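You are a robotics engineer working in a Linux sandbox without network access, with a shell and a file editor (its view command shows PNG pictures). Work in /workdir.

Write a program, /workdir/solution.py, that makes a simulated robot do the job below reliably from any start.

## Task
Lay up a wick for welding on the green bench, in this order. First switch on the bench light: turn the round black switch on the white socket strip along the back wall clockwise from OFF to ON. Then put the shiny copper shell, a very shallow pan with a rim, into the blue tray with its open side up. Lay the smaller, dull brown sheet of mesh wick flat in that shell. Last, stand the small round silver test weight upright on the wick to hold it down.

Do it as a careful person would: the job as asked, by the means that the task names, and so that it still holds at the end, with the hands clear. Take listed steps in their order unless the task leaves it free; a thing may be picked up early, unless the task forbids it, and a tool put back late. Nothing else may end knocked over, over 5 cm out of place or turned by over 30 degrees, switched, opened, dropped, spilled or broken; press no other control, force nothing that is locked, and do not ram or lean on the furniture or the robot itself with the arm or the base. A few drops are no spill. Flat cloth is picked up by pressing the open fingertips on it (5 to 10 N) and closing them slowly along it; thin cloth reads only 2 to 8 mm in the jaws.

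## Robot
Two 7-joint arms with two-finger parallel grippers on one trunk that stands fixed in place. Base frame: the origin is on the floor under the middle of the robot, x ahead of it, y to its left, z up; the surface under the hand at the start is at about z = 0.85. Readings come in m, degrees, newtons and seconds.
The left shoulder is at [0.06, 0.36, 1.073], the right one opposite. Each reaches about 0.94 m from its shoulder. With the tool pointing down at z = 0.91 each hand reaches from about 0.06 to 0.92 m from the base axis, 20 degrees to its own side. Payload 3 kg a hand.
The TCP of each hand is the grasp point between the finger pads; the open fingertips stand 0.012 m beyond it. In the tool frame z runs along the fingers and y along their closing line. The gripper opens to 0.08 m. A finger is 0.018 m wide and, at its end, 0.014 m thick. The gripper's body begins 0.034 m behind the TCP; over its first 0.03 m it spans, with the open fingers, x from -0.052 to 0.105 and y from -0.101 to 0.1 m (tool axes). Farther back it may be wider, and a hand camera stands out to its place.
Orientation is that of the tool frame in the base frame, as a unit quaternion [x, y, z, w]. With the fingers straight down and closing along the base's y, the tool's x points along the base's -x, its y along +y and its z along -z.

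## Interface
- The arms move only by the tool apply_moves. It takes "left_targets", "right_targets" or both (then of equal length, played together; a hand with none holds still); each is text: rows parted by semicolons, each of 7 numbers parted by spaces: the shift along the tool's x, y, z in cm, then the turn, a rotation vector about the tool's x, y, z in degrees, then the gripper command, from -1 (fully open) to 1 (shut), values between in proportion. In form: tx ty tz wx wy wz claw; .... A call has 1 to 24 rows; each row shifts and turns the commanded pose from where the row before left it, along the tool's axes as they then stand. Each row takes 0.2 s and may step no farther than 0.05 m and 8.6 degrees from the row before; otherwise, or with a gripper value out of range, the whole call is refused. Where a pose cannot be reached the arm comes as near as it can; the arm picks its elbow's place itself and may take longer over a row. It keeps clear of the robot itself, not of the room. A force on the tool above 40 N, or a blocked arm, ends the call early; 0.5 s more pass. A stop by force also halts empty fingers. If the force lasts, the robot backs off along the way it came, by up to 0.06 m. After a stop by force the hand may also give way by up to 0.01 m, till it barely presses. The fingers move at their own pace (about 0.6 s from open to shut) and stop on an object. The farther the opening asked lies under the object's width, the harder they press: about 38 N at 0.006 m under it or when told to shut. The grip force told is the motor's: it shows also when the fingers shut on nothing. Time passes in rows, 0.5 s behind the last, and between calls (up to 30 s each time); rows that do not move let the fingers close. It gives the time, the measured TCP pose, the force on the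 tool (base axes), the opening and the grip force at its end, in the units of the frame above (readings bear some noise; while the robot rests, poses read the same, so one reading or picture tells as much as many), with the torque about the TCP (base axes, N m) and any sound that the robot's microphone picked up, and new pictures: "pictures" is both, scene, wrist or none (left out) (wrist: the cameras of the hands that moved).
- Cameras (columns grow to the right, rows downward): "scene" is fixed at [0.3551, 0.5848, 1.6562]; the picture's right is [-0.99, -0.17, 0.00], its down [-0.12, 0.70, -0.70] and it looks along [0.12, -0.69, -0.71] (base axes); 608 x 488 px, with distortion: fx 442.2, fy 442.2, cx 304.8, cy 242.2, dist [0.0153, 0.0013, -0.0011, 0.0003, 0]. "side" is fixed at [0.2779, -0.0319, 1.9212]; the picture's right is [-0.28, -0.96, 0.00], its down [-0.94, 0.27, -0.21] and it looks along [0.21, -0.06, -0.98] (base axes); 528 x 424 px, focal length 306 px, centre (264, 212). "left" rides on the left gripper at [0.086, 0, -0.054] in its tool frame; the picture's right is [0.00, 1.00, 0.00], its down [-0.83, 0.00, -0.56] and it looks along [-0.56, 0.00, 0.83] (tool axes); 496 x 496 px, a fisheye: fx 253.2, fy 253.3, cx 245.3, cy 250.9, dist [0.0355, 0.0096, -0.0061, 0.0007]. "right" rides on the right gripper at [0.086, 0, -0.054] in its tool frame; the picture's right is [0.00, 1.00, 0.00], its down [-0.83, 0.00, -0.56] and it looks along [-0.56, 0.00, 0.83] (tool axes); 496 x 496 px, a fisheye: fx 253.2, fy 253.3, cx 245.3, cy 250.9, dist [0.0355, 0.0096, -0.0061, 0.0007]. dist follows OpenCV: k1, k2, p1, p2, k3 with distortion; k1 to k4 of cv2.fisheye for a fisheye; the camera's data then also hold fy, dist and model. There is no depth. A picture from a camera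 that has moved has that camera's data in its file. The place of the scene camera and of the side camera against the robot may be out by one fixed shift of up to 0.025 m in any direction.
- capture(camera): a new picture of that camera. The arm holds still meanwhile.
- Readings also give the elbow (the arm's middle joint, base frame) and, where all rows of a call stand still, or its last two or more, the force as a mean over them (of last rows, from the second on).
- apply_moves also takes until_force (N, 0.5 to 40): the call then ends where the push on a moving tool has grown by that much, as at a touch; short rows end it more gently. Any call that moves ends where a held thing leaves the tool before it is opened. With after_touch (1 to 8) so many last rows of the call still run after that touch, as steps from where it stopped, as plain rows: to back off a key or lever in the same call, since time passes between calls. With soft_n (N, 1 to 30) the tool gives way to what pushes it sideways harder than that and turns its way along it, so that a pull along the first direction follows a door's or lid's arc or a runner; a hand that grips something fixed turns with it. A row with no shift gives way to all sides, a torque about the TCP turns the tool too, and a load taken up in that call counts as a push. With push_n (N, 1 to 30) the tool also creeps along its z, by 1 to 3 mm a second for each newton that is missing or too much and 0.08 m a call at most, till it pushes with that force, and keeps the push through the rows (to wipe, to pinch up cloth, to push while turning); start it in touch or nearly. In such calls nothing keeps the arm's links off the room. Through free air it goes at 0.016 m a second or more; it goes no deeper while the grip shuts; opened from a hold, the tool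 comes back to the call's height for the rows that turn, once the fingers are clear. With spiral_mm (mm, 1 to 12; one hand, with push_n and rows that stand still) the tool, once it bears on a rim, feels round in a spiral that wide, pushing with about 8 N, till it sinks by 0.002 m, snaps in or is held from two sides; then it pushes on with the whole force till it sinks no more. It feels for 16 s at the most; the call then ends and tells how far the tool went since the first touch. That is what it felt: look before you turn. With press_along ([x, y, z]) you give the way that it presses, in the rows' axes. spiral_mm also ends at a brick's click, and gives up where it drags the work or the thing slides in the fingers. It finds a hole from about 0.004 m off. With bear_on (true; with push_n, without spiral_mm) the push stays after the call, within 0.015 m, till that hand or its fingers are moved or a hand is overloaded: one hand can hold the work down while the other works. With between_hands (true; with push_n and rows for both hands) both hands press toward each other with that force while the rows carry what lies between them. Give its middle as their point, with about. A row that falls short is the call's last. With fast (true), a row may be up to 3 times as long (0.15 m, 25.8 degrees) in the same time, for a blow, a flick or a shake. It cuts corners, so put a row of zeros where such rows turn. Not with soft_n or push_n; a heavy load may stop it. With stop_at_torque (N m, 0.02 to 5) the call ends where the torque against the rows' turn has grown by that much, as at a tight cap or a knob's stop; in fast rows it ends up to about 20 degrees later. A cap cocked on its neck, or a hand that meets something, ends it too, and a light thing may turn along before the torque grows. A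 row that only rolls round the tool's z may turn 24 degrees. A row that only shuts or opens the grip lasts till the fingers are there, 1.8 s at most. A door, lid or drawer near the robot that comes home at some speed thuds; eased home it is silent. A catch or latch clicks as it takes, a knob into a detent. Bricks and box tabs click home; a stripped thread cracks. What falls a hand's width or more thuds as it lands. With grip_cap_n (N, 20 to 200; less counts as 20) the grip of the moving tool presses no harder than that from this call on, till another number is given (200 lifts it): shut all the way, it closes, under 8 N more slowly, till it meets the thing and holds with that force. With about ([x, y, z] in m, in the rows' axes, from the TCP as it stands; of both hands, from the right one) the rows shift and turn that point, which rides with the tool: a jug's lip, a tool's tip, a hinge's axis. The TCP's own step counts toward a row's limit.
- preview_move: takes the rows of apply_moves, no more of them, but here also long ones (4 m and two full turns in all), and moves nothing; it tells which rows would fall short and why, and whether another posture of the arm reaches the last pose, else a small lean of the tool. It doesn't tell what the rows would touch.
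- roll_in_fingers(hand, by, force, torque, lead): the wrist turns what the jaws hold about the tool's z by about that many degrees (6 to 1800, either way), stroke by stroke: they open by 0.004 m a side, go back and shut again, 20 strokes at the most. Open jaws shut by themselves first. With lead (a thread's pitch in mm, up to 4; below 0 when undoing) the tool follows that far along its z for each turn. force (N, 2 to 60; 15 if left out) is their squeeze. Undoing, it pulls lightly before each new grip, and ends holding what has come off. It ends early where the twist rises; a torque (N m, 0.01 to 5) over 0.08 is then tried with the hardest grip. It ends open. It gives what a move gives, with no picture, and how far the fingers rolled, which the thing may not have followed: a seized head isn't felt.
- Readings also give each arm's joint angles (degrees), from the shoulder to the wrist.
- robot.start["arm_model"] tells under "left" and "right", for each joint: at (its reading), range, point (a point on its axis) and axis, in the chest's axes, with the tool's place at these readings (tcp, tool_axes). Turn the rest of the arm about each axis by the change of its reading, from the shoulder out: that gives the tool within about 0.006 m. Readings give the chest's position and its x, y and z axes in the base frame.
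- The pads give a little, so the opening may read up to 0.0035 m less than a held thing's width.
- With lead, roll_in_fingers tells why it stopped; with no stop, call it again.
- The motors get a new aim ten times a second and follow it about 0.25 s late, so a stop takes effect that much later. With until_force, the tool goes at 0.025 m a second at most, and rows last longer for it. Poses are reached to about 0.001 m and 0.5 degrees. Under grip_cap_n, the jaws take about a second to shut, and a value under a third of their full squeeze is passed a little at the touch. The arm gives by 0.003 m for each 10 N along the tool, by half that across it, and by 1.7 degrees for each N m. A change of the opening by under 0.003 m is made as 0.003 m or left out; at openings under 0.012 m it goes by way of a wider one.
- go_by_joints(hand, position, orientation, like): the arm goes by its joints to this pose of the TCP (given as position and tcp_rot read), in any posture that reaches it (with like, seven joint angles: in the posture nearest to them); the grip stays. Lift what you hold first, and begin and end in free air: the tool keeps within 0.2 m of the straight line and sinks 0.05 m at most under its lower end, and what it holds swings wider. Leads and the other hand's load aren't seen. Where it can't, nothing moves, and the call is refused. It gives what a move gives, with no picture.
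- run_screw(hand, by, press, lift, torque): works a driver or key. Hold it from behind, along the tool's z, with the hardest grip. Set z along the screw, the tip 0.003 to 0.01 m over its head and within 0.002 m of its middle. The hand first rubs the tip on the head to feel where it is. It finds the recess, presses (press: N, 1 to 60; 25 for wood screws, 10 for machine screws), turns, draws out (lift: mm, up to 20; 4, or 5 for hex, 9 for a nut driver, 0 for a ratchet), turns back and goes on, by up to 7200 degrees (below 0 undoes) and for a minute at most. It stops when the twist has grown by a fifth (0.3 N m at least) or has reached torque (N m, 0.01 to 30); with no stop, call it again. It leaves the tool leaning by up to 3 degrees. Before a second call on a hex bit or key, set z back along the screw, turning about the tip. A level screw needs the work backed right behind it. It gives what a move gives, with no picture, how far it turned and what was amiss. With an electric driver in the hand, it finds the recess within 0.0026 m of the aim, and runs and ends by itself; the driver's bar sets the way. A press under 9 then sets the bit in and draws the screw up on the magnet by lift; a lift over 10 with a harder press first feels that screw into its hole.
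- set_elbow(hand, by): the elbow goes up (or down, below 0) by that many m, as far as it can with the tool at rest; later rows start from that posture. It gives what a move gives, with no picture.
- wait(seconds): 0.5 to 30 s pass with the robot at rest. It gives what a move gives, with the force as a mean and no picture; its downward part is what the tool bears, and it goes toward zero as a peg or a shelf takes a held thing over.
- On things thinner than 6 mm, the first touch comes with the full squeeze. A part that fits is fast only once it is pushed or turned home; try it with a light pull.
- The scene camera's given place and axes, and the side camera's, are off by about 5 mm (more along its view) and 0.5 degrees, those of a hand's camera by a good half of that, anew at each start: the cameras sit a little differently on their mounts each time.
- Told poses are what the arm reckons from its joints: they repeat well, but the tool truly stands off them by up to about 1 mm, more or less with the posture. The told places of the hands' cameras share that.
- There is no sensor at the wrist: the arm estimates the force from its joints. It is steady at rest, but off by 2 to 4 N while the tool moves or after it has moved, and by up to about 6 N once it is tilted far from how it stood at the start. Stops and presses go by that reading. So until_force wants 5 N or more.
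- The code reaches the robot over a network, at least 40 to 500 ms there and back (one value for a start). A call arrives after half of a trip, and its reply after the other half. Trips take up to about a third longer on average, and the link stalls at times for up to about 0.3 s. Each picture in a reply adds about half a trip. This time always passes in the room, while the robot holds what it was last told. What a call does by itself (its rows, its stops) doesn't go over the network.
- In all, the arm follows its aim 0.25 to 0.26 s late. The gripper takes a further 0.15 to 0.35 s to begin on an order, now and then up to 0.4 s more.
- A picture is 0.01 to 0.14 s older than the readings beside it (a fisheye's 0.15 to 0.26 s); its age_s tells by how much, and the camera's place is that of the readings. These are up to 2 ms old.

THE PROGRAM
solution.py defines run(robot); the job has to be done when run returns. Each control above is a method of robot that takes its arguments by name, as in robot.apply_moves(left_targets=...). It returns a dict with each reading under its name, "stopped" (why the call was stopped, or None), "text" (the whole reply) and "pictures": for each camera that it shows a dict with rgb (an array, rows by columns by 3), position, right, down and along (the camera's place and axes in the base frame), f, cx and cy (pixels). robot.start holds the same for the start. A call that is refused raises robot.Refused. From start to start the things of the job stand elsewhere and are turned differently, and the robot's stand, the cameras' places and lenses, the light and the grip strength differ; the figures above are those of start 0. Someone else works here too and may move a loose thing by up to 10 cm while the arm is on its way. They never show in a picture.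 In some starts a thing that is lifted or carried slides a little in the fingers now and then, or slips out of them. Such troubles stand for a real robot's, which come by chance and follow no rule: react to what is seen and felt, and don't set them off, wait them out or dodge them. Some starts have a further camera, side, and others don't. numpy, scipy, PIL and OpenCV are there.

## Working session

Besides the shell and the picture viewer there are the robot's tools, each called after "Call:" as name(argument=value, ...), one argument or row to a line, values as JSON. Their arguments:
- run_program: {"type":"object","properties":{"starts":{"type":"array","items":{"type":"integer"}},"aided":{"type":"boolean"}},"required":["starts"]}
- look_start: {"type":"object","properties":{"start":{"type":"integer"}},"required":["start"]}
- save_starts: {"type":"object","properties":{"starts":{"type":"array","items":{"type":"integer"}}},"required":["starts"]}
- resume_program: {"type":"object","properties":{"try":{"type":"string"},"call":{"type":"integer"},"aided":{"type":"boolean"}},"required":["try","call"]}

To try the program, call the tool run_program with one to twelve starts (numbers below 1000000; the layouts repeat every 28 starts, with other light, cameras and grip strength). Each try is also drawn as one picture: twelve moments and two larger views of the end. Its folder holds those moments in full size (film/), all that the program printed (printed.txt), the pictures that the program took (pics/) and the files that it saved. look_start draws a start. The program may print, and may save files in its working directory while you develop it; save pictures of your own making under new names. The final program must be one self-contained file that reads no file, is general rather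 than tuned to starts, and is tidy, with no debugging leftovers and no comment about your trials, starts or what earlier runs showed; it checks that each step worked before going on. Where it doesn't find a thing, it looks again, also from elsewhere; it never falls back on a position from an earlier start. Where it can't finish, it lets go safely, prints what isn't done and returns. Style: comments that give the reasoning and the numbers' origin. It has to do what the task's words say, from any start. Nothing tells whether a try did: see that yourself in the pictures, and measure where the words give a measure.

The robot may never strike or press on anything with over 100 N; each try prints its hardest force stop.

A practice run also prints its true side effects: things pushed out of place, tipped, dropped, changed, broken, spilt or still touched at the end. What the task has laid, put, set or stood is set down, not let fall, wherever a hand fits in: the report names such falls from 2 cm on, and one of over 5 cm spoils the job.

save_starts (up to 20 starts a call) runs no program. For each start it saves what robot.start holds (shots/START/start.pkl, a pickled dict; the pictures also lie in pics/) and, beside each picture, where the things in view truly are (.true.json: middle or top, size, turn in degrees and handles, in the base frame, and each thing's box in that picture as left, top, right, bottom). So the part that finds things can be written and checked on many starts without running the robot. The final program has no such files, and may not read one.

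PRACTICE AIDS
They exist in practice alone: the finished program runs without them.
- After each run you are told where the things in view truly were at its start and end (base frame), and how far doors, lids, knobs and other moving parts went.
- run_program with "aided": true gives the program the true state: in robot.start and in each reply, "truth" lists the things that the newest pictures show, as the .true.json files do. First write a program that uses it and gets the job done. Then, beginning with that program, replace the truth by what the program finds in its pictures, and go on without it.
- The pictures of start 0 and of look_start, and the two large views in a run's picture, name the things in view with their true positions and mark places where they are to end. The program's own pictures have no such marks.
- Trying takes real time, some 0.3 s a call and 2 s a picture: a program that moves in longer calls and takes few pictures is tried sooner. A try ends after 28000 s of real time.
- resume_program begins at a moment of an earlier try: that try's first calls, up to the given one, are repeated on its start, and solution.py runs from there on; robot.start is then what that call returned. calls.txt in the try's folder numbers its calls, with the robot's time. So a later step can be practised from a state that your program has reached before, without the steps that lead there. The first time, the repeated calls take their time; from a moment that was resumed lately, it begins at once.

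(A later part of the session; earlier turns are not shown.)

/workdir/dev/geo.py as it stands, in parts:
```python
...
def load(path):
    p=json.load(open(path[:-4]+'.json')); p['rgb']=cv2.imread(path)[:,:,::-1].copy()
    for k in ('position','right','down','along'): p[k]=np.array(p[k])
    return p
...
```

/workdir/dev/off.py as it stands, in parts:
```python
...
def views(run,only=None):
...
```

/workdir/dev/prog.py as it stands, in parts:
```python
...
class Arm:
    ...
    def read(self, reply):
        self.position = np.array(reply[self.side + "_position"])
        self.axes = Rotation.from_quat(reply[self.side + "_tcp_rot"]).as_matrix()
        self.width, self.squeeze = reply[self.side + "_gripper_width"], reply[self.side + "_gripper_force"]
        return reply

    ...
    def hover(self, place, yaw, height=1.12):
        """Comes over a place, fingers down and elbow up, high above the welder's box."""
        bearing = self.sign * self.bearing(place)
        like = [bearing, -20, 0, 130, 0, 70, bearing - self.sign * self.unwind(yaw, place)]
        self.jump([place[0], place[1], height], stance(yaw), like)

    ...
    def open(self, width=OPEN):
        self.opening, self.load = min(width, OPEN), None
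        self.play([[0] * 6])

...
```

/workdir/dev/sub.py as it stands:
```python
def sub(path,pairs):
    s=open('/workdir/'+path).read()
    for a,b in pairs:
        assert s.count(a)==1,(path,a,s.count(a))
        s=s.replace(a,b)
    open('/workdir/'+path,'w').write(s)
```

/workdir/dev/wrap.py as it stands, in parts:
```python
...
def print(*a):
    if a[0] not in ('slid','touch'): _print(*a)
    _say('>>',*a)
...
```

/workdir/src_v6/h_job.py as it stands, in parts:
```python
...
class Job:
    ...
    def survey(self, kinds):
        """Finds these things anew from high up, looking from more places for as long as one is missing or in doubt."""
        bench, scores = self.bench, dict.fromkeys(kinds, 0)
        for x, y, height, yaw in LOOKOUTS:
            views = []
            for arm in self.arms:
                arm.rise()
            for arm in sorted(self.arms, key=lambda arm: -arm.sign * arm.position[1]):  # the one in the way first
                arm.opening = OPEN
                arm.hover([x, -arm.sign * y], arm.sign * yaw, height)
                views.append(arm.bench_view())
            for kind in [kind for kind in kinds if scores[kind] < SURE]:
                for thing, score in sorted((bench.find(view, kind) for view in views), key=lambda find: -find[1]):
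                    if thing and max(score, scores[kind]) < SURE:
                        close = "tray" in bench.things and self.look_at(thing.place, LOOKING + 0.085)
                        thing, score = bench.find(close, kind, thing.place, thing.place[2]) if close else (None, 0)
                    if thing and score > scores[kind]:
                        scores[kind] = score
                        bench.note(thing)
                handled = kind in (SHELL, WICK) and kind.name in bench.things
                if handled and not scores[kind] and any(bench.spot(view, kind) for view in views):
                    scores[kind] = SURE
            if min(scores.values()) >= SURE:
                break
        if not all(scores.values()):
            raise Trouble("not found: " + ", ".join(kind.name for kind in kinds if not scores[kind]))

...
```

Call:
run_program(
  starts=[5600,5601,5602,5603,5604,5606,5607,5609,5613,5614,5615,5616],
)

```text
start 5600: the program ran to its end; ended at 576 s after 360 calls; force stops 0; side effects: none; picture: runs/038_start5600/film.png
truly, at the start (base frame, m): wick bench light switch middle [0.929, -0.02, 1.05], turned to 0.0 degrees (shut 0.0, open 90.0); clean shell middle [0.401, -0.214, 0.852], turned 152.0 degrees; wick tray top [0.47, 0.019, 0.854], turned -115.0 degrees; mesh wick middle [0.272, 0.112, 0.851], turned 159.0 degrees; test weight middle [0.303, 0.026, 0.872], turned -126.0 degrees; spot welder ram middle [0.635, -0.45, 1.049], slid to -0.0 (shut 0.0, open 0.04); spot welder lever middle [0.674, -0.501, 1.172], turned to -0.0 degrees (shut 0.0, open 75.0); spot welder power switch middle [0.548, -0.22, 0.91], turned to 0.0 degrees (shut 0.0, open 90.0); powder can middle [0.764, -0.199,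 1.574], turned -88.0 degrees; powder can middle [0.765, -0.319, 1.574], turned -92.0 degrees
truly, at the end (base frame, m): wick bench light switch middle [0.929, -0.02, 1.05], turned to 90.0 degrees (shut 0.0, open 90.0); clean shell middle [0.471, 0.019, 0.856], turned 155.0 degrees; wick tray top [0.47, 0.019, 0.854], turned -115.0 degrees; mesh wick middle [0.471, 0.019, 0.858], turned 155.0 degrees; test weight middle [0.473, 0.019, 0.881], turned -121.0 degrees; wick tray middle [0.47, 0.019, 0.864], turned -115.0 degrees; spot welder power switch middle [0.548, -0.22, 0.91], turned to 0.0 degrees (shut 0.0, open 90.0); spot welder lever middle [0.674, -0.501, 1.172], turned to -0.0 degrees (shut 0.0, open 75.0); spot welder ram middle [0.635, -0.45, 1.049], slid to -0.0 (shut 0.0, open 0.04); hand brush middle [0.29, -0.811, 0.889], turned 90.0 degrees; powder spoon middle [0.39, -0.73, 0.857], turned -10.0 degrees
truly, parts that move: wick bench light switch turns from 0 (shut) to 90 (open) degrees: 0 at the start, 0 to 90 on the way, 90 at the end; spot welder ram slides from 0 (shut) to 40 (open) mm: -0 at the start, -0 to -0 on the way, -0 at the end; spot welder lever turns from 0 (shut) to 75 (open) degrees: -0 at the start, -0 to -0 on the way, -0 at the end; spot welder power switch turns from 0 (shut) to 90 (open) degrees: 0 at the start, 0 to 0 on the way, 0 at the end; wick bench shells drawer slides from 0 (shut) to 384 (open) mm: 0 at the start, 0 to 0 on the way, 0 at the end; wick bench powder drawer slides from 0 (shut) to 384 (open) mm: 0 at the start, 0 to 0 on the way, 0 at the end
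With the shell: the shell isn't where it was seen
With the wick: the jaws didn't close on the wick
With the wick: the wick slipped out of the fingers
With the wick: the wick slipped out of the fingers
With the wick: a move of the right arm was refused: it found no way there; nothing moved
With the wick: the jaws didn't close on the wick
With the wick: the jaws didn't close on the wick
With the wick: the wick slipped out of the fingers
With the wick: the wick slipped out of the fingers
Done: the light switched on, the shell in the tray, the wick in the shell, the weight upright on the wick

start 5601: the program ran to its end; ended at 284 s after 138 calls; force stops 0; side effects: none; picture: runs/038_start5601/film.png
truly, at the start (base frame, m): wick bench light switch middle [0.929, -0.02, 1.05], turned to 0.0 degrees (shut 0.0, open 90.0); clean shell middle [0.302, -0.047, 0.852], turned -10.0 degrees; wick tray top [0.457, -0.005, 0.854], turned 95.0 degrees; mesh wick middle [0.315, -0.151, 0.851], turned -41.0 degrees; test weight middle [0.257, 0.145, 0.872], turned -120.0 degrees; spot welder lever middle [0.674, -0.501, 1.172], turned to -0.0 degrees (shut 0.0, open 75.0); spot welder ram middle [0.635, -0.45, 1.049], slid to -0.0 (shut 0.0, open 0.04); spot welder power switch middle [0.548, -0.22, 0.91], turned to 0.0 degrees (shut 0.0, open 90.0); mesh roll middle [0.759, 0.12, 1.6], turned -91.0 degrees; mesh roll middle [0.76, 0.016, 1.6], turned -90.0 degrees; wick tray middle [0.457, -0.005, 0.864], turned 95.0 degrees
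truly, at the end (base frame, m): wick bench light switch middle [0.929, -0.02, 1.05], turned to 90.0 degrees (shut 0.0, open 90.0); clean shell middle [0.457, -0.004, 0.856], turned 5.0 degrees; wick tray top [0.457, -0.005, 0.854], turned 95.0 degrees; mesh wick middle [0.457, -0.005, 0.858], turned 4.0 degrees; test weight middle [0.458, -0.004, 0.881], turned -75.0 degrees; wick tray middle [0.457, -0.005, 0.864], turned 95.0 degrees; spot welder power switch middle [0.548, -0.22, 0.91], turned to 0.0 degrees (shut 0.0, open 90.0); contact thermometer middle [0.375, 0.764, 0.862], turned 70.0 degrees
truly, parts that move: wick bench light switch turns from 0 (shut) to 90 (open) degrees: 0 at the start, 0 to 90 on the way, 90 at the end; spot welder lever turns from 0 (shut) to 75 (open) degrees: -0 at the start, -0 to -0 on the way, -0 at the end; spot welder ram slides from 0 (shut) to 40 (open) mm: -0 at the start, -0 to -0 on the way, -0 at the end; spot welder power switch turns from 0 (shut) to 90 (open) degrees: 0 at the start, 0 to 0 on the way, 0 at the end; wick bench shells drawer slides from 0 (shut) to 384 (open) mm: 0 at the start, 0 to 0 on the way, 0 at the end
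With the weight: the weight slipped out of the fingers
With the weight: the weight isn't where it was seen
Done: the light switched on, the shell in the tray, the wick in the shell, the weight upright on the wick

start 5602: the program ran to its end; ended at 222 s after 120 calls; force stops 0; side effects: none; picture: runs/038_start5602/film.png
truly, at the start (base frame, m): wick bench light switch middle [0.929, 0.03, 1.05], turned to 0.0 degrees (shut 0.0, open 90.0); clean shell middle [0.4, -0.141, 0.852], turned -108.0 degrees; wick tray top [0.496, 0.205, 0.854], turned 44.0 degrees; mesh wick middle [0.436, -0.006, 0.851], turned -177.0 degrees; test weight middle [0.291, 0.099, 0.872], turned 86.0 degrees; spot welder ram middle [0.635, -0.4, 1.049], slid to -0.0 (shut 0.0, open 0.04); spot welder lever middle [0.673, -0.451, 1.172], turned to -0.0 degrees (shut 0.0, open 75.0); spot welder power switch middle [0.548, -0.17, 0.91], turned to 0.0 degrees (shut 0.0, open 90.0); mesh roll middle [0.76, 0.17, 1.6], turned -91.0 degrees; wick tray middle [0.496, 0.205, 0.864], turned 44.0 degrees
truly, at the end (base frame, m): wick bench light switch middle [0.929, 0.03, 1.05], turned to 90.0 degrees (shut 0.0, open 90.0); clean shell middle [0.496, 0.206, 0.856], turned -47.0 degrees; wick tray top [0.496, 0.205, 0.854], turned 44.0 degrees; mesh wick middle [0.496, 0.206, 0.858], turned 133.0 degrees; test weight middle [0.497, 0.207, 0.881], turned 85.0 degrees; wick tray middle [0.496, 0.205, 0.864], turned 44.0 degrees; contact thermometer middle [0.375, 0.814, 0.862], turned 70.0 degrees; spot welder power switch middle [0.548, -0.17, 0.91], turned to 0.0 degrees (shut 0.0, open 90.0)
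truly, parts that move: wick bench light switch turns from 0 (shut) to 90 (open) degrees: 0 at the start, 0 to 90 on the way, 90 at the end; spot welder ram slides from 0 (shut) to 40 (open) mm: -0 at the start, -0 to -0 on the way, -0 at the end; spot welder lever turns from 0 (shut) to 75 (open) degrees: -0 at the start, -0 to -0 on the way, -0 at the end; spot welder power switch turns from 0 (shut) to 90 (open) degrees: 0 at the start, 0 to 0 on the way, 0 at the end; wick bench shells drawer slides from 0 (shut) to 384 (open) mm: 0 at the start, 0 to 0 on the way, 0 at the end
With the wick: the wick isn't where it was seen
Done: the light switched on, the shell in the tray, the wick in the shell, the weight upright on the wick

start 5603: the program ran to its end; ended at 222 s after 123 calls; force stops 0; side effects: none; picture: runs/038_start5603/film.png
truly, at the start (base frame, m): wick bench light switch middle [0.929, 0.03, 1.05], turned to 0.0 degrees (shut 0.0, open 90.0); clean shell middle [0.272, -0.128, 0.852], turned -73.0 degrees; wick tray top [0.505, 0.053, 0.854], turned -169.0 degrees; mesh wick middle [0.398, 0.278, 0.851], turned -86.0 degrees; test weight middle [0.266, 0.095, 0.872], turned -140.0 degrees; spot welder power switch middle [0.548, -0.17, 0.91], turned to 0.0 degrees (shut 0.0, open 90.0); spot welder ram middle [0.635, -0.4, 1.049], slid to -0.0 (shut 0.0, open 0.04); spot welder lever middle [0.674, -0.451, 1.172], turned to -0.0 degrees (shut 0.0, open 75.0); powder can middle [0.764, -0.149, 1.574], turned -88.0 degrees; wick tray middle [0.505, 0.053, 0.864], turned -169.0 degrees; powder can middle [0.765, -0.269, 1.574], turned -92.0 degrees
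truly, at the end (base frame, m): wick bench light switch middle [0.929, 0.03, 1.05], turned to 90.0 degrees (shut 0.0, open 90.0); clean shell middle [0.483, 0.06, 0.856], turned -79.0 degrees; wick tray top [0.505, 0.053, 0.854], turned -169.0 degrees; mesh wick middle [0.482, 0.062, 0.858], turned -78.0 degrees; test weight middle [0.483, 0.061, 0.881], turned -144.0 degrees; wick tray middle [0.505, 0.053, 0.864], turned -169.0 degrees; spot welder power switch middle [0.548, -0.17, 0.91], turned to 0.0 degrees (shut 0.0, open 90.0); contact thermometer middle [0.375, 0.814, 0.862], turned 70.0 degrees
truly, parts that move: wick bench light switch turns from 0 (shut) to 90 (open) degrees: 0 at the start, 0 to 90 on the way, 90 at the end; spot welder power switch turns from 0 (shut) to 90 (open) degrees: 0 at the start, 0 to 0 on the way, 0 at the end; spot welder ram slides from 0 (shut) to 40 (open) mm: -0 at the start, -0 to -0 on the way, -0 at the end; spot welder lever turns from 0 (shut) to 75 (open) degrees: -0 at the start, -0 to -0 on the way, -0 at the end; wick bench shells drawer slides from 0 (shut) to 384 (open) mm: 0 at the start, 0 to 0 on the way, 0 at the end
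With the wick: the wick slipped out of the fingers
Done: the light switched on, the shell in the tray, the wick in the shell, the weight upright on the wick

start 5604: the program ran to its end; ended at 178 s after 93 calls; force stops 0; side effects: none; picture: runs/038_start5604/film.png
truly, at the start (base frame, m): wick bench light switch middle [0.929, 0.03, 1.05], turned to 0.0 degrees (shut 0.0, open 90.0); clean shell middle [0.427, -0.253, 0.852], turned 73.0 degrees; wick tray top [0.501, 0.073, 0.854], turned -65.0 degrees; mesh wick middle [0.28, 0.131, 0.851], turned -72.0 degrees; test weight middle [0.473, 0.249, 0.872], turned 20.0 degrees; spot welder ram middle [0.635, -0.4, 1.049], slid to -0.0 (shut 0.0, open 0.04); spot welder lever middle [0.674, -0.451, 1.172], turned to -0.0 degrees (shut 0.0, open 75.0); spot welder power switch middle [0.548, -0.17, 0.91], turned to 0.0 degrees (shut 0.0, open 90.0); wick tray middle [0.501, 0.073, 0.864], turned -65.0 degrees
truly, at the end (base frame, m): wick bench light switch middle [0.929, 0.03, 1.05], turned to 90.0 degrees (shut 0.0, open 90.0); clean shell middle [0.503, 0.072, 0.856], turned 25.0 degrees; wick tray top [0.501, 0.073, 0.854], turned -65.0 degrees; mesh wick middle [0.505, 0.072, 0.858], turned -155.0 degrees; test weight middle [0.504, 0.072, 0.881], turned 14.0 degrees; wick tray middle [0.501, 0.073, 0.864], turned -65.0 degrees; spot welder power switch middle [0.548, -0.17, 0.91], turned to 0.0 degrees (shut 0.0, open 90.0); hand brush middle [0.29, -0.761, 0.889], turned 90.0 degrees; spot welder lever middle [0.674, -0.451, 1.172], turned to -0.0 degrees (shut 0.0, open 75.0); spot welder ram middle [0.635, -0.4, 1.049], slid to -0.0 (shut 0.0, open 0.04); powder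 spoon middle [0.39, -0.68, 0.857], turned -10.0 degrees; powder cup middle [0.43, -0.77, 0.888], turned 90.0 degrees
truly, parts that move: wick bench light switch turns from 0 (shut) to 90 (open) degrees: 0 at the start, 0 to 90 on the way, 90 at the end; spot welder ram slides from 0 (shut) to 40 (open) mm: -0 at the start, -0 to -0 on the way, -0 at the end; spot welder lever turns from 0 (shut) to 75 (open) degrees: -0 at the start, -0 to -0 on the way, -0 at the end; spot welder power switch turns from 0 (shut) to 90 (open) degrees: 0 at the start, 0 to 0 on the way, 0 at the end
Done: the light switched on, the shell in the tray, the wick in the shell, the weight upright on the wick

start 5606: the program ran to its end; ended at 198 s after 89 calls; force stops 0; side effects: none; picture: runs/038_start5606/film.png
truly, at the start (base frame, m): wick bench light switch middle [0.929, -0.07, 1.05], turned to 0.0 degrees (shut 0.0, open 90.0); clean shell middle [0.413, -0.42, 0.852], turned -160.0 degrees; wick tray top [0.509, 0.025, 0.854], turned 2.0 degrees; mesh wick middle [0.424, -0.189, 0.851], turned -129.0 degrees; test weight middle [0.339, 0.199, 0.872], turned -168.0 degrees; spot welder lever middle [0.673, -0.551, 1.172], turned to -0.0 degrees (shut 0.0, open 75.0); spot welder ram middle [0.635, -0.5, 1.049], slid to -0.0 (shut 0.0, open 0.04); spot welder power switch middle [0.548, -0.27, 0.91], turned to 0.0 degrees (shut 0.0, open 90.0); wick tray middle [0.509, 0.025, 0.864], turned 2.0 degrees
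truly, at the end (base frame, m): wick bench light switch middle [0.929, -0.07, 1.05], turned to 90.0 degrees (shut 0.0, open 90.0); clean shell middle [0.51, 0.025, 0.856], turned -88.0 degrees; wick tray top [0.509, 0.025, 0.854], turned 2.0 degrees; mesh wick middle [0.51, 0.025, 0.858], turned -89.0 degrees; test weight middle [0.511, 0.025, 0.881], turned -167.0 degrees; wick tray middle [0.509, 0.025, 0.864], turned 2.0 degrees; spot welder power switch middle [0.548, -0.27, 0.91], turned to 0.0 degrees (shut 0.0, open 90.0); contact thermometer middle [0.375, 0.714, 0.862], turned 70.0 degrees
truly, parts that move: wick bench light switch turns from 0 (shut) to 90 (open) degrees: 0 at the start, 0 to 90 on the way, 90 at the end; spot welder lever turns from 0 (shut) to 75 (open) degrees: -0 at the start, -0 to -0 on the way, -0 at the end; spot welder ram slides from 0 (shut) to 40 (open) mm: -0 at the start, -0 to -0 on the way, -0 at the end; spot welder power switch turns from 0 (shut) to 90 (open) degrees: 0 at the start, 0 to 0 on the way, 0 at the end; wick bench shells drawer slides from 0 (shut) to 384 (open) mm: 0 at the start, 0 to 0 on the way, 0 at the end; wick bench powder drawer slides from 0 (shut) to 384 (open) mm: 0 at the start, 0 to 0 on the way, 0 at the end
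Done: the light switched on, the shell in the tray, the wick in the shell, the weight upright on the wick

start 5607: the program ran to its end; ended at 229 s after 138 calls; force stops 1, the hardest at 40 N; side effects: none; picture: runs/038_start5607/film.png
truly, at the start (base frame, m): wick bench light switch middle [0.979, -0.07, 1.05], turned to 0.0 degrees (shut 0.0, open 90.0); clean shell middle [0.337, -0.393, 0.852], turned -81.0 degrees; wick tray top [0.544, 0.139, 0.854], turned -148.0 degrees; mesh wick middle [0.432, -0.089, 0.851], turned 0.0 degrees; test weight middle [0.507, -0.038, 0.872], turned -17.0 degrees; wick tray middle [0.544, 0.139, 0.864], turned -148.0 degrees; spot welder ram middle [0.685, -0.5, 1.049], slid to -0.0 (shut 0.0, open 0.04); spot welder lever middle [0.723, -0.551, 1.172], turned to -0.0 degrees (shut 0.0, open 75.0); spot welder power switch middle [0.598, -0.27, 0.91], turned to 0.0 degrees (shut 0.0, open 90.0)
truly, at the end (base frame, m): wick bench light switch middle [0.979, -0.07, 1.05], turned to 90.0 degrees (shut 0.0, open 90.0); clean shell middle [0.545, 0.139, 0.856], turned -58.0 degrees; wick tray top [0.544, 0.139, 0.854], turned -148.0 degrees; mesh wick middle [0.544, 0.139, 0.858], turned -58.0 degrees; test weight middle [0.546, 0.138, 0.881], turned -15.0 degrees; wick tray middle [0.544, 0.139, 0.864], turned -148.0 degrees; spot welder ram middle [0.685, -0.5, 1.049], slid to -0.0 (shut 0.0, open 0.04); spot welder lever middle [0.723, -0.551, 1.172], turned to -0.0 degrees (shut 0.0, open 75.0); spot welder power switch middle [0.598, -0.27, 0.91], turned to 0.0 degrees (shut 0.0, open 90.0); hand brush middle [0.34, -0.861, 0.889], turned 90.0 degrees
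truly, parts that move: wick bench light switch turns from 0 (shut) to 90 (open) degrees: 0 at the start, 0 to 90 on the way, 90 at the end; spot welder ram slides from 0 (shut) to 40 (open) mm: -0 at the start, -0 to -0 on the way, -0 at the end; spot welder lever turns from 0 (shut) to 75 (open) degrees: -0 at the start, -0 to -0 on the way, -0 at the end; spot welder power switch turns from 0 (shut) to 90 (open) degrees: 0 at the start, 0 to 0 on the way, 0 at the end; wick bench shells drawer slides from 0 (shut) to 384 (open) mm: 0 at the start, 0 to 0 on the way, 0 at the end
With the wick: the wick isn't where it was seen
With the wick: the wick slipped out of the fingers
With the wick: the wick slipped out of the fingers
Done: the light switched on, the shell in the tray, the wick in the shell, the weight upright on the wick

start 5609: the program ran to its end; ended at 306 s after 181 calls; force stops 1, the hardest at 40 N; side effects: none; picture: runs/038_start5609/film.png
truly, at the start (base frame, m): wick bench light switch middle [0.929, -0.02, 1.05], turned to 0.0 degrees (shut 0.0, open 90.0); clean shell middle [0.402, -0.258, 0.852], turned 33.0 degrees; wick tray top [0.493, 0.143, 0.854], turned -71.0 degrees; mesh wick middle [0.343, -0.062, 0.851], turned -24.0 degrees; test weight middle [0.272, 0.122, 0.872], turned 145.0 degrees; spot welder ram middle [0.635, -0.45, 1.049], slid to -0.0 (shut 0.0, open 0.04); spot welder lever middle [0.673, -0.501, 1.172], turned to -0.0 degrees (shut 0.0, open 75.0); spot welder power switch middle [0.548, -0.22, 0.91], turned to 0.0 degrees (shut 0.0, open 90.0); wick tray middle [0.493, 0.143, 0.864], turned -71.0 degrees; powder can middle [0.764, -0.199, 1.574], turned -88.0 degrees
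truly, at the end (base frame, m): wick bench light switch middle [0.929, -0.02, 1.05], turned to 90.0 degrees (shut 0.0, open 90.0); clean shell middle [0.492, 0.142, 0.856], turned 19.0 degrees; wick tray top [0.493, 0.143, 0.854], turned -71.0 degrees; mesh wick middle [0.492, 0.142, 0.858], turned 19.0 degrees; test weight middle [0.493, 0.142, 0.881], turned 150.0 degrees; wick tray middle [0.493, 0.143, 0.864], turned -71.0 degrees; contact thermometer middle [0.375, 0.764, 0.862], turned 70.0 degrees
truly, parts that move: wick bench light switch turns from 0 (shut) to 90 (open) degrees: 0 at the start, 0 to 90 on the way, 90 at the end; spot welder ram slides from 0 (shut) to 40 (open) mm: -0 at the start, -0 to -0 on the way, -0 at the end; spot welder lever turns from 0 (shut) to 75 (open) degrees: -0 at the start, -0 to -0 on the way, -0 at the end; spot welder power switch turns from 0 (shut) to 90 (open) degrees: 0 at the start, 0 to 0 on the way, 0 at the end; wick bench shells drawer slides from 0 (shut) to 384 (open) mm: 0 at the start, 0 to 0 on the way, 0 at the end; wick bench powder drawer slides from 0 (shut) to 384 (open) mm: 0 at the start, 0 to 0 on the way, 0 at the end
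With the wick: the wick slipped out of the fingers
With the wick: the wick slipped out of the fingers
With the wick: the wick slipped out of the fingers
With the wick: the wick slipped out of the fingers
Done: the light switched on, the shell in the tray, the wick in the shell, the weight upright on the wick

start 5613: the program ran to its end; ended at 194 s after 116 calls; force stops 0; side effects: none; picture: runs/038_start5613/film.png
truly, at the start (base frame, m): wick bench light switch middle [0.929, -0.07, 1.05], turned to 0.0 degrees (shut 0.0, open 90.0); clean shell middle [0.431, -0.046, 0.852], turned -174.0 degrees; wick tray top [0.489, 0.166, 0.854], turned 89.0 degrees; mesh wick middle [0.409, -0.184, 0.851], turned -103.0 degrees; test weight middle [0.497, 0.023, 0.872], turned 18.0 degrees; spot welder power switch middle [0.548, -0.27, 0.91], turned to 0.0 degrees (shut 0.0, open 90.0); spot welder ram middle [0.635, -0.5, 1.049], slid to -0.0 (shut 0.0, open 0.04); spot welder lever middle [0.673, -0.551, 1.172], turned to -0.0 degrees (shut 0.0, open 75.0); wick tray middle [0.489, 0.166, 0.864], turned 89.0 degrees
truly, at the end (base frame, m): wick bench light switch middle [0.929, -0.07, 1.05], turned to 90.0 degrees (shut 0.0, open 90.0); clean shell middle [0.489, 0.167, 0.856], turned 180.0 degrees; wick tray top [0.489, 0.166, 0.854], turned 89.0 degrees; mesh wick middle [0.489, 0.167, 0.858], turned -1.0 degrees; test weight middle [0.489, 0.166, 0.881], turned 18.0 degrees; wick tray middle [0.489, 0.166, 0.864], turned 89.0 degrees; spot welder lever middle [0.673, -0.551, 1.172], turned to -0.0 degrees (shut 0.0, open 75.0); spot welder ram middle [0.635, -0.5, 1.049], slid to -0.0 (shut 0.0, open 0.04); hand brush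 middle [0.29, -0.861, 0.889], turned 90.0 degrees; spot welder power switch middle [0.548, -0.27, 0.91], turned to 0.0 degrees (shut 0.0, open 90.0)
truly, parts that move: wick bench light switch turns from 0 (shut) to 90 (open) degrees: 0 at the start, 0 to 90 on the way, 90 at the end; spot welder power switch turns from 0 (shut) to 90 (open) degrees: 0 at the start, 0 to 0 on the way, 0 at the end; spot welder ram slides from 0 (shut) to 40 (open) mm: -0 at the start, -0 to -0 on the way, -0 at the end; spot welder lever turns from 0 (shut) to 75 (open) degrees: -0 at the start, -0 to -0 on the way, -0 at the end
Done: the light switched on, the shell in the tray, the wick in the shell, the weight upright on the wick

start 5614: the program ran to its end; ended at 205 s after 113 calls; force stops 0; side effects: none; picture: runs/038_start5614/film.png
truly, at the start (base frame, m): wick bench light switch middle [0.929, -0.07, 1.05], turned to 0.0 degrees (shut 0.0, open 90.0); clean shell middle [0.463, -0.381, 0.852], turned 10.0 degrees; wick tray top [0.465, 0.123, 0.854], turned -106.0 degrees; mesh wick middle [0.285, -0.134, 0.851], turned 90.0 degrees; test weight middle [0.434, -0.07, 0.872], turned 177.0 degrees; spot welder ram middle [0.635, -0.5, 1.049], slid to -0.0 (shut 0.0, open 0.04); spot welder lever middle [0.674, -0.551, 1.172], turned to -0.0 degrees (shut 0.0, open 75.0); wick tray middle [0.465, 0.123, 0.864], turned -106.0 degrees; spot welder power switch middle [0.548, -0.27, 0.91], turned to 0.0 degrees (shut 0.0, open 90.0)
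truly, at the end (base frame, m): wick bench light switch middle [0.929, -0.07, 1.05], turned to 90.0 degrees (shut 0.0, open 90.0); clean shell middle [0.465, 0.125, 0.856], turned -16.0 degrees; wick tray top [0.465, 0.123, 0.854], turned -106.0 degrees; mesh wick middle [0.466, 0.124, 0.858], turned 164.0 degrees; test weight middle [0.466, 0.125, 0.881], turned 176.0 degrees; wick tray middle [0.465, 0.123, 0.864], turned -106.0 degrees; spot welder lever middle [0.674, -0.551, 1.172], turned to -0.0 degrees (shut 0.0, open 75.0); spot welder ram middle [0.635, -0.5, 1.049], slid to -0.0 (shut 0.0, open 0.04); spot welder power switch middle [0.548, -0.27, 0.91], turned to 0.0 degrees (shut 0.0, open 90.0); hand brush middle [0.29, -0.861, 0.889], turned 90.0 degrees
truly, parts that move: wick bench light switch turns from 0 (shut) to 90 (open) degrees: 0 at the start, 0 to 90 on the way, 90 at the end; spot welder ram slides from 0 (shut) to 40 (open) mm: -0 at the start, -0 to -0 on the way, -0 at the end; spot welder lever turns from 0 (shut) to 75 (open) degrees: -0 at the start, -0 to -0 on the way, -0 at the end; spot welder power switch turns from 0 (shut) to 90 (open) degrees: 0 at the start, 0 to 0 on the way, 0 at the end; wick bench shells drawer slides from 0 (shut) to 384 (open) mm: 0 at the start, 0 to 0 on the way, 0 at the end; wick bench powder drawer slides from 0 (shut) to 384 (open) mm: 0 at the start, 0 to 0 on the way, 0 at the end
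With the shell: the shell isn't where it was seen
Done: the light switched on, the shell in the tray, the wick in the shell, the weight upright on the wick

start 5615: the program ran to its end; ended at 287 s after 166 calls; force stops 1, the hardest at 40 N; side effects: none; picture: runs/038_start5615/film.png
truly, at the start (base frame, m): wick bench light switch middle [0.929, -0.02, 1.05], turned to 0.0 degrees (shut 0.0, open 90.0); clean shell middle [0.277, -0.155, 0.852], turned 100.0 degrees; wick tray top [0.487, 0.16, 0.854], turned 167.0 degrees; mesh wick middle [0.329, -0.054, 0.851], turned 44.0 degrees; test weight middle [0.323, 0.024, 0.872], turned 168.0 degrees; spot welder lever middle [0.673, -0.501, 1.172], turned to -0.0 degrees (shut 0.0, open 75.0); spot welder ram middle [0.635, -0.45, 1.049], slid to -0.0 (shut 0.0, open 0.04); spot welder power switch middle [0.548, -0.22, 0.91], turned to 0.0 degrees (shut 0.0, open 90.0); wick tray middle [0.487, 0.16, 0.864], turned 167.0 degrees; powder can middle [0.764, -0.199, 1.574], turned -88.0 degrees; powder can middle [0.764, -0.435, 1.574], turned -87.0 degrees; mesh roll middle [0.76, -0.092, 1.6], turned -87.0 degrees
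truly, at the end (base frame, m): wick bench light switch middle [0.929, -0.02, 1.05], turned to 90.0 degrees (shut 0.0, open 90.0); clean shell middle [0.489, 0.16, 0.856], turned 77.0 degrees; wick tray top [0.487, 0.16, 0.854], turned 167.0 degrees; mesh wick middle [0.488, 0.159, 0.858], turned 77.0 degrees; test weight middle [0.489, 0.159, 0.881], turned 170.0 degrees; wick tray middle [0.487, 0.16, 0.864], turned 167.0 degrees; spot welder lever middle [0.673, -0.501, 1.172], turned to -0.0 degrees (shut 0.0, open 75.0); spot welder ram middle [0.635, -0.45, 1.049], slid to -0.0 (shut 0.0, open 0.04); spot welder power switch middle [0.548, -0.22, 0.91], turned to 0.0 degrees (shut 0.0, open 90.0); hand brush middle [0.29, -0.811, 0.889], turned 90.0 degrees; powder spoon middle [0.39, -0.73, 0.857], turned -10.0 degrees
truly, parts that move: wick bench light switch turns from 0 (shut) to 90 (open) degrees: 0 at the start, 0 to 90 on the way, 90 at the end; spot welder lever turns from 0 (shut) to 75 (open) degrees: -0 at the start, -0 to -0 on the way, -0 at the end; spot welder ram slides from 0 (shut) to 40 (open) mm: -0 at the start, -0 to -0 on the way, -0 at the end; spot welder power switch turns from 0 (shut) to 90 (open) degrees: 0 at the start, 0 to 0 on the way, 0 at the end; wick bench shells drawer slides from 0 (shut) to 384 (open) mm: 0 at the start, 0 to 0 on the way, 0 at the end; wick bench powder drawer slides from 0 (shut) to 384 (open) mm: 0 at the start, 0 to 0 on the way, 0 at the end
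With the shell: the shell isn't where it was seen
With the wick: the wick slipped out of the fingers
With the wick: the wick slipped out of the fingers
Done: the light switched on, the shell in the tray, the wick in the shell, the weight upright on the wick

start 5616: the program ran to its end; ended at 191 s after 108 calls; force stops 0; side effects: none; picture: runs/038_start5616/film.png
truly, at the start (base frame, m): wick bench light switch middle [0.929, -0.02, 1.05], turned to 0.0 degrees (shut 0.0, open 90.0); clean shell middle [0.434, -0.219, 0.852], turned -64.0 degrees; wick tray top [0.44, 0.011, 0.854], turned 108.0 degrees; mesh wick middle [0.271, 0.063, 0.851], turned 60.0 degrees; test weight middle [0.321, 0.2, 0.872], turned 84.0 degrees; spot welder lever middle [0.673, -0.501, 1.172], turned to -0.0 degrees (shut 0.0, open 75.0); spot welder ram middle [0.635, -0.45, 1.049], slid to -0.0 (shut 0.0, open 0.04); spot welder power switch middle [0.548, -0.22, 0.91], turned to 0.0 degrees (shut 0.0, open 90.0); wick tray middle [0.44, 0.011, 0.864], turned 108.0 degrees
truly, at the end (base frame, m): wick bench light switch middle [0.929, -0.02, 1.05], turned to 90.0 degrees (shut 0.0, open 90.0); clean shell middle [0.441, 0.011, 0.856], turned -73.0 degrees; wick tray top [0.44, 0.011, 0.854], turned 108.0 degrees; mesh wick middle [0.442, 0.011, 0.858], turned 107.0 degrees; test weight middle [0.442, 0.012, 0.881], turned 85.0 degrees; wick tray middle [0.44, 0.011, 0.864], turned 108.0 degrees; spot welder power switch middle [0.548, -0.22, 0.91], turned to 0.0 degrees (shut 0.0, open 90.0); contact thermometer middle [0.375, 0.764, 0.862], turned 70.0 degrees
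truly, parts that move: wick bench light switch turns from 0 (shut) to 90 (open) degrees: 0 at the start, 0 to 90 on the way, 90 at the end; spot welder lever turns from 0 (shut) to 75 (open) degrees: -0 at the start, -0 to -0 on the way, -0 at the end; spot welder ram slides from 0 (shut) to 40 (open) mm: -0 at the start, -0 to -0 on the way, -0 at the end; spot welder power switch turns from 0 (shut) to 90 (open) degrees: 0 at the start, 0 to 0 on the way, 0 at the end; wick bench shells drawer slides from 0 (shut) to 384 (open) mm: 0 at the start, 0 to 0 on the way, 0 at the end
With the shell: the shell isn't where it was seen
Done: the light switched on, the shell in the tray, the wick in the shell, the weight upright on the wick
```

View /workdir/runs/038_start5600/film.png

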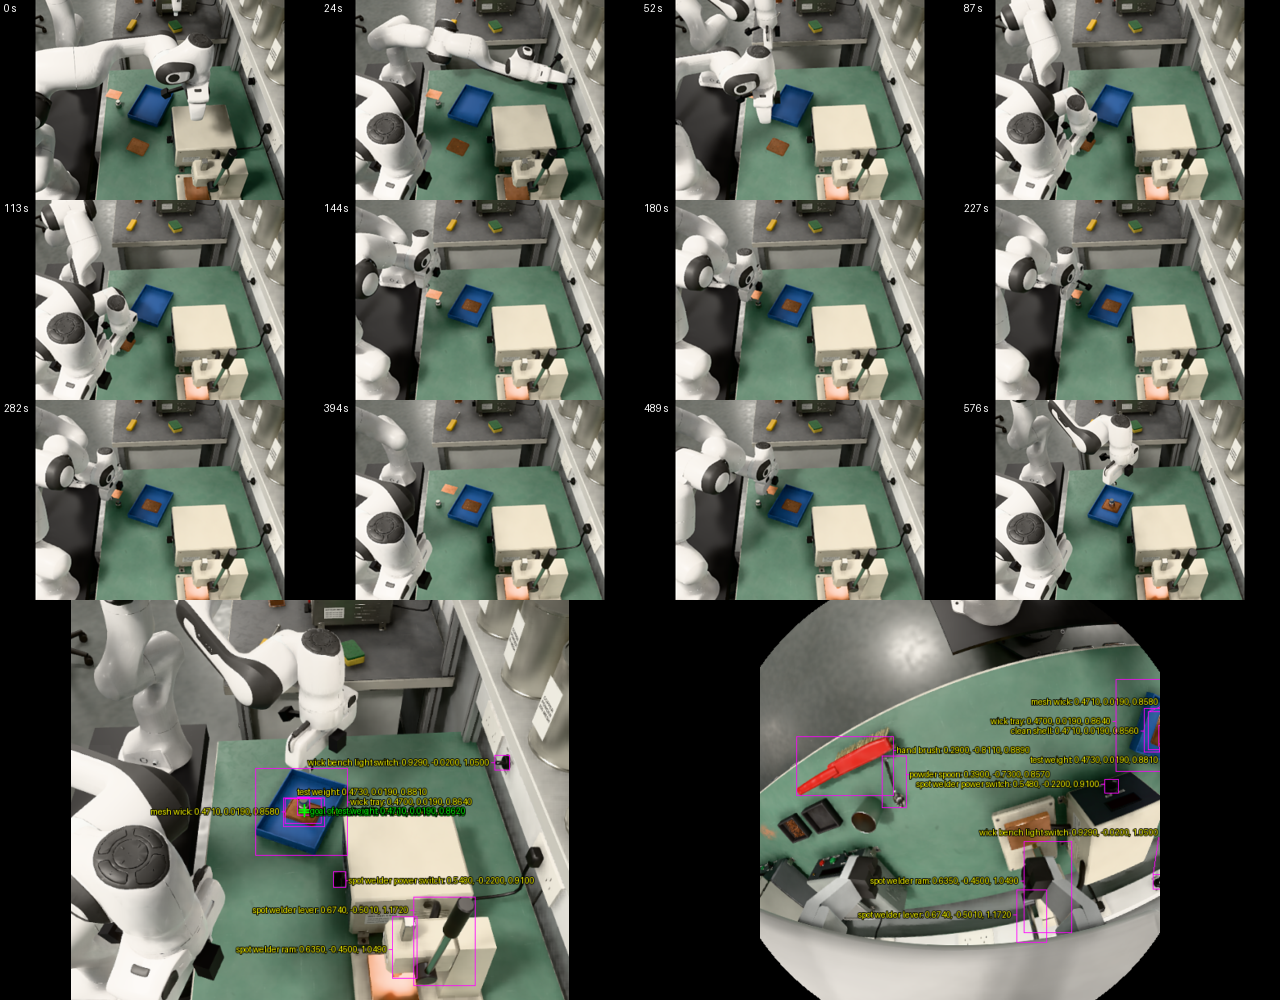

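```bash
cd /workdir; grep -n -i -B7 -A4 "refus" runs/038_start5600/calls.txt | cut -c1-230 | head -30
```

```text
(no output)
```

```bash
cd /workdir; head -c 300 runs/038_start5600/calls.txt; echo; cd dev; cat > t82.py <<'E'
import pickle,glob,numpy as np,re,sys,collections
# where do slips happen?
for f in sorted(glob.glob('../runs/0[23][2-9]*/log.pkl')):
    if int(f[8:11])<27: continue
    tr=open(f.replace('log.pkl','trace.txt')).read().split('\n'); n=0; L=None; out=[]
    for l in tr:
        m=re.match(r'  \[(\d+)\]',l)
        if m: n=int(m[1])
        if l.startswith('>>') and 'slipped' in l:
            L=L or pickle.load(open(f,'rb'))
            k=n
            while 'grip_cap_n' not in L[k]['kw']: k-=1
            h=[s for s in('left','right') if s+'_targets' in L[k]['kw']][0]
            j=next((i for i in range(k,n+1) if 'left the tool' in str(L[i]['stopped'])),None)
            if j is None: out.append(l.split()[3][:2]+'?'); continue
            d=np.subtract(L[j][h+'_position'],L[k][h+'_position'])*1000
            out.append(f"{l.split()[3][:2]}{np.hypot(*d[:2]):.0f}/{d[2]:.0f}")
    if out: print(f[8:21],*out)
E
python t82.py
```

```text
1 2.1 s go_by_joints
2 2.9 s apply_moves
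3 4.8 s go_by_joints
4 5.5 s apply_moves
5 8.1 s go_by_joints
6 10.5 s go_by_joints
7 11.2 s apply_moves
8 12.6 s go_by_joints
9 13.3 s apply_moves
10 14.6 s go_by_joints
11 15.4 s apply_moves
12 16.8 s apply_moves
13 20.0 s go_by_joints
14 21.1 s go_by_joint
027_start2806 sh339/40 sh149/40 wi227/40
027_start2808 wi1/37 we39/40
027_start2809 wi133/40
028_start2813 wi88/40
028_start2814 sh355/40 sh229/39 sh4/39
028_start2815 we39/40
028_start2816 sh0/39 we0/40
029_start2819 sh40/39 sh133/39 wi178/40
029_start2822 sh116/40
029_start2823 sh21/40 sh142/40 sh267/39 wi0/21 wi76/40 wi74/40 wi150/9
029_start2825 sh150/39 wi191/39
029_start2826 sh73/40 wi130/40 we1/39
029_start2827 wi146/39
029_start2845 sh188/40
032_start2894 we53/40 we?
033_start2859 sh76/39 sh136/40 sh129/40 wi0/36
033_start2860 we37/40
033_start2881 wi10/40
034_start2881 wi0/36 wi101/35
034_start2882 wi85/40 wi124/39 wi0/41
035_start2881 sh1/40 wi68/40
035_start2890 sh179/39 we73/40
035_start2894 sh1/40 sh13/39
035_start2898 sh13/39 sh395/38 wi125/40
036_start2923 wi158/39 wi163/39 wi167/39 wi1/40 wi126/39 we94/41
036_start2931 wi30/39 wi1/29 wi184/40 wi146/39 we0/40 we169/35
036_start2935 wi75/40 wi1/20 wi148/38 wi39/40 wi97/39
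037_start3029 sh394/39 wi93/40 wi0/19
037_start3049 sh267/39 we11/40 we6/41
```

```bash
cd /workdir; cp solution.py final_v1.py; sh dev/build.sh src/z_dbg.py; cmp dev/prog.py final_v1.py && echo same
```

```text
same
```

Call:
run_program(
  starts=[5600],
  aided=true,
)

```text
start 5600: the program ran to its end; ended at 346 s after 214 calls; force stops 0; side effects: none; picture: runs/039_start5600/film.png
truly, at the start (base frame, m): wick bench light switch middle [0.929, -0.02, 1.05], turned to 0.0 degrees (shut 0.0, open 90.0); clean shell middle [0.401, -0.214, 0.852], turned 152.0 degrees; wick tray top [0.47, 0.019, 0.854], turned -115.0 degrees; mesh wick middle [0.272, 0.112, 0.851], turned 159.0 degrees; test weight middle [0.303, 0.026, 0.872], turned -126.0 degrees; spot welder ram middle [0.635, -0.45, 1.049], slid to -0.0 (shut 0.0, open 0.04); spot welder lever middle [0.674, -0.501, 1.172], turned to -0.0 degrees (shut 0.0, open 75.0); spot welder power switch middle [0.548, -0.22, 0.91], turned to 0.0 degrees (shut 0.0, open 90.0); powder can middle [0.764, -0.199, 1.574], turned -88.0 degrees; powder can middle [0.765, -0.319, 1.574], turned -92.0 degrees
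truly, at the end (base frame, m): wick bench light switch middle [0.929, -0.02, 1.05], turned to 90.0 degrees (shut 0.0, open 90.0); clean shell middle [0.47, 0.019, 0.856], turned 155.0 degrees; wick tray top [0.47, 0.019, 0.854], turned -115.0 degrees; mesh wick middle [0.471, 0.02, 0.858], turned 154.0 degrees; test weight middle [0.471, 0.017, 0.881], turned -122.0 degrees; wick tray middle [0.47, 0.019, 0.864], turned -115.0 degrees; spot welder power switch middle [0.548, -0.22, 0.91], turned to 0.0 degrees (shut 0.0, open 90.0); spot welder lever middle [0.674, -0.501, 1.172], turned to -0.0 degrees (shut 0.0, open 75.0); spot welder ram middle [0.635, -0.45, 1.049], slid to -0.0 (shut 0.0, open 0.04); hand brush middle [0.29, -0.811, 0.889], turned 90.0 degrees; powder spoon middle [0.39, -0.73, 0.857], turned -10.0 degrees
truly, parts that move: wick bench light switch turns from 0 (shut) to 90 (open) degrees: 0 at the start, 0 to 90 on the way, 90 at the end; spot welder ram slides from 0 (shut) to 40 (open) mm: -0 at the start, -0 to -0 on the way, -0 at the end; spot welder lever turns from 0 (shut) to 75 (open) degrees: -0 at the start, -0 to -0 on the way, -0 at the end; spot welder power switch turns from 0 (shut) to 90 (open) degrees: 0 at the start, 0 to 0 on the way, 0 at the end; wick bench shells drawer slides from 0 (shut) to 384 (open) mm: 0 at the start, 0 to 0 on the way, 0 at the end; wick bench powder drawer slides from 0 (shut) to 384 (open) mm: 0 at the start, 0 to 0 on the way, 0 at the end
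With the shell: the shell isn't where it was seen
With the wick: the wick slipped out of the fingers
With the wick: the jaws didn't close on the wick
With the wick: the wick slipped out of the fingers
With the wick: the wick slipped out of the fingers
END wick [-0.5 -1.3  2. ] yaw -1 tilt 0 | weight [-1.3  2.7 23. ] tilt 0 | shell [ 0.  0. -8.] 0
Done: the light switched on, the shell in the tray, the wick in the shell, the weight upright on the wick
```

```bash
cd /workdir; cp final_v1.py solution.py; f=$(ls -d runs/039*); n=$(grep -n "refused" $f/trace.txt | head -1 | cut -d: -f1); [ -n "$n" ] && sed -n "$((n-10)),$((n+6))p" $f/trace.txt | grep -v "  fit" | cut -c1-170
```

```text
(no output)
```

```bash
cd /workdir; python - <<'E'
import sys; sys.path.insert(0,'dev')
from sub import sub
sub('src/h_job.py',[("""                arm.hover([x, -arm.sign * y], arm.sign * yaw, height)
                views.append""","""                try:
                    arm.hover([x, -arm.sign * y], arm.sign * yaw, height)
                except Trouble as trouble:  # then it looks from where it is
                    print("On the way to a lookout:", trouble)
                views.append""")])
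E
sh dev/build.sh src/z_dbg.py
```

```text
(no output)
```

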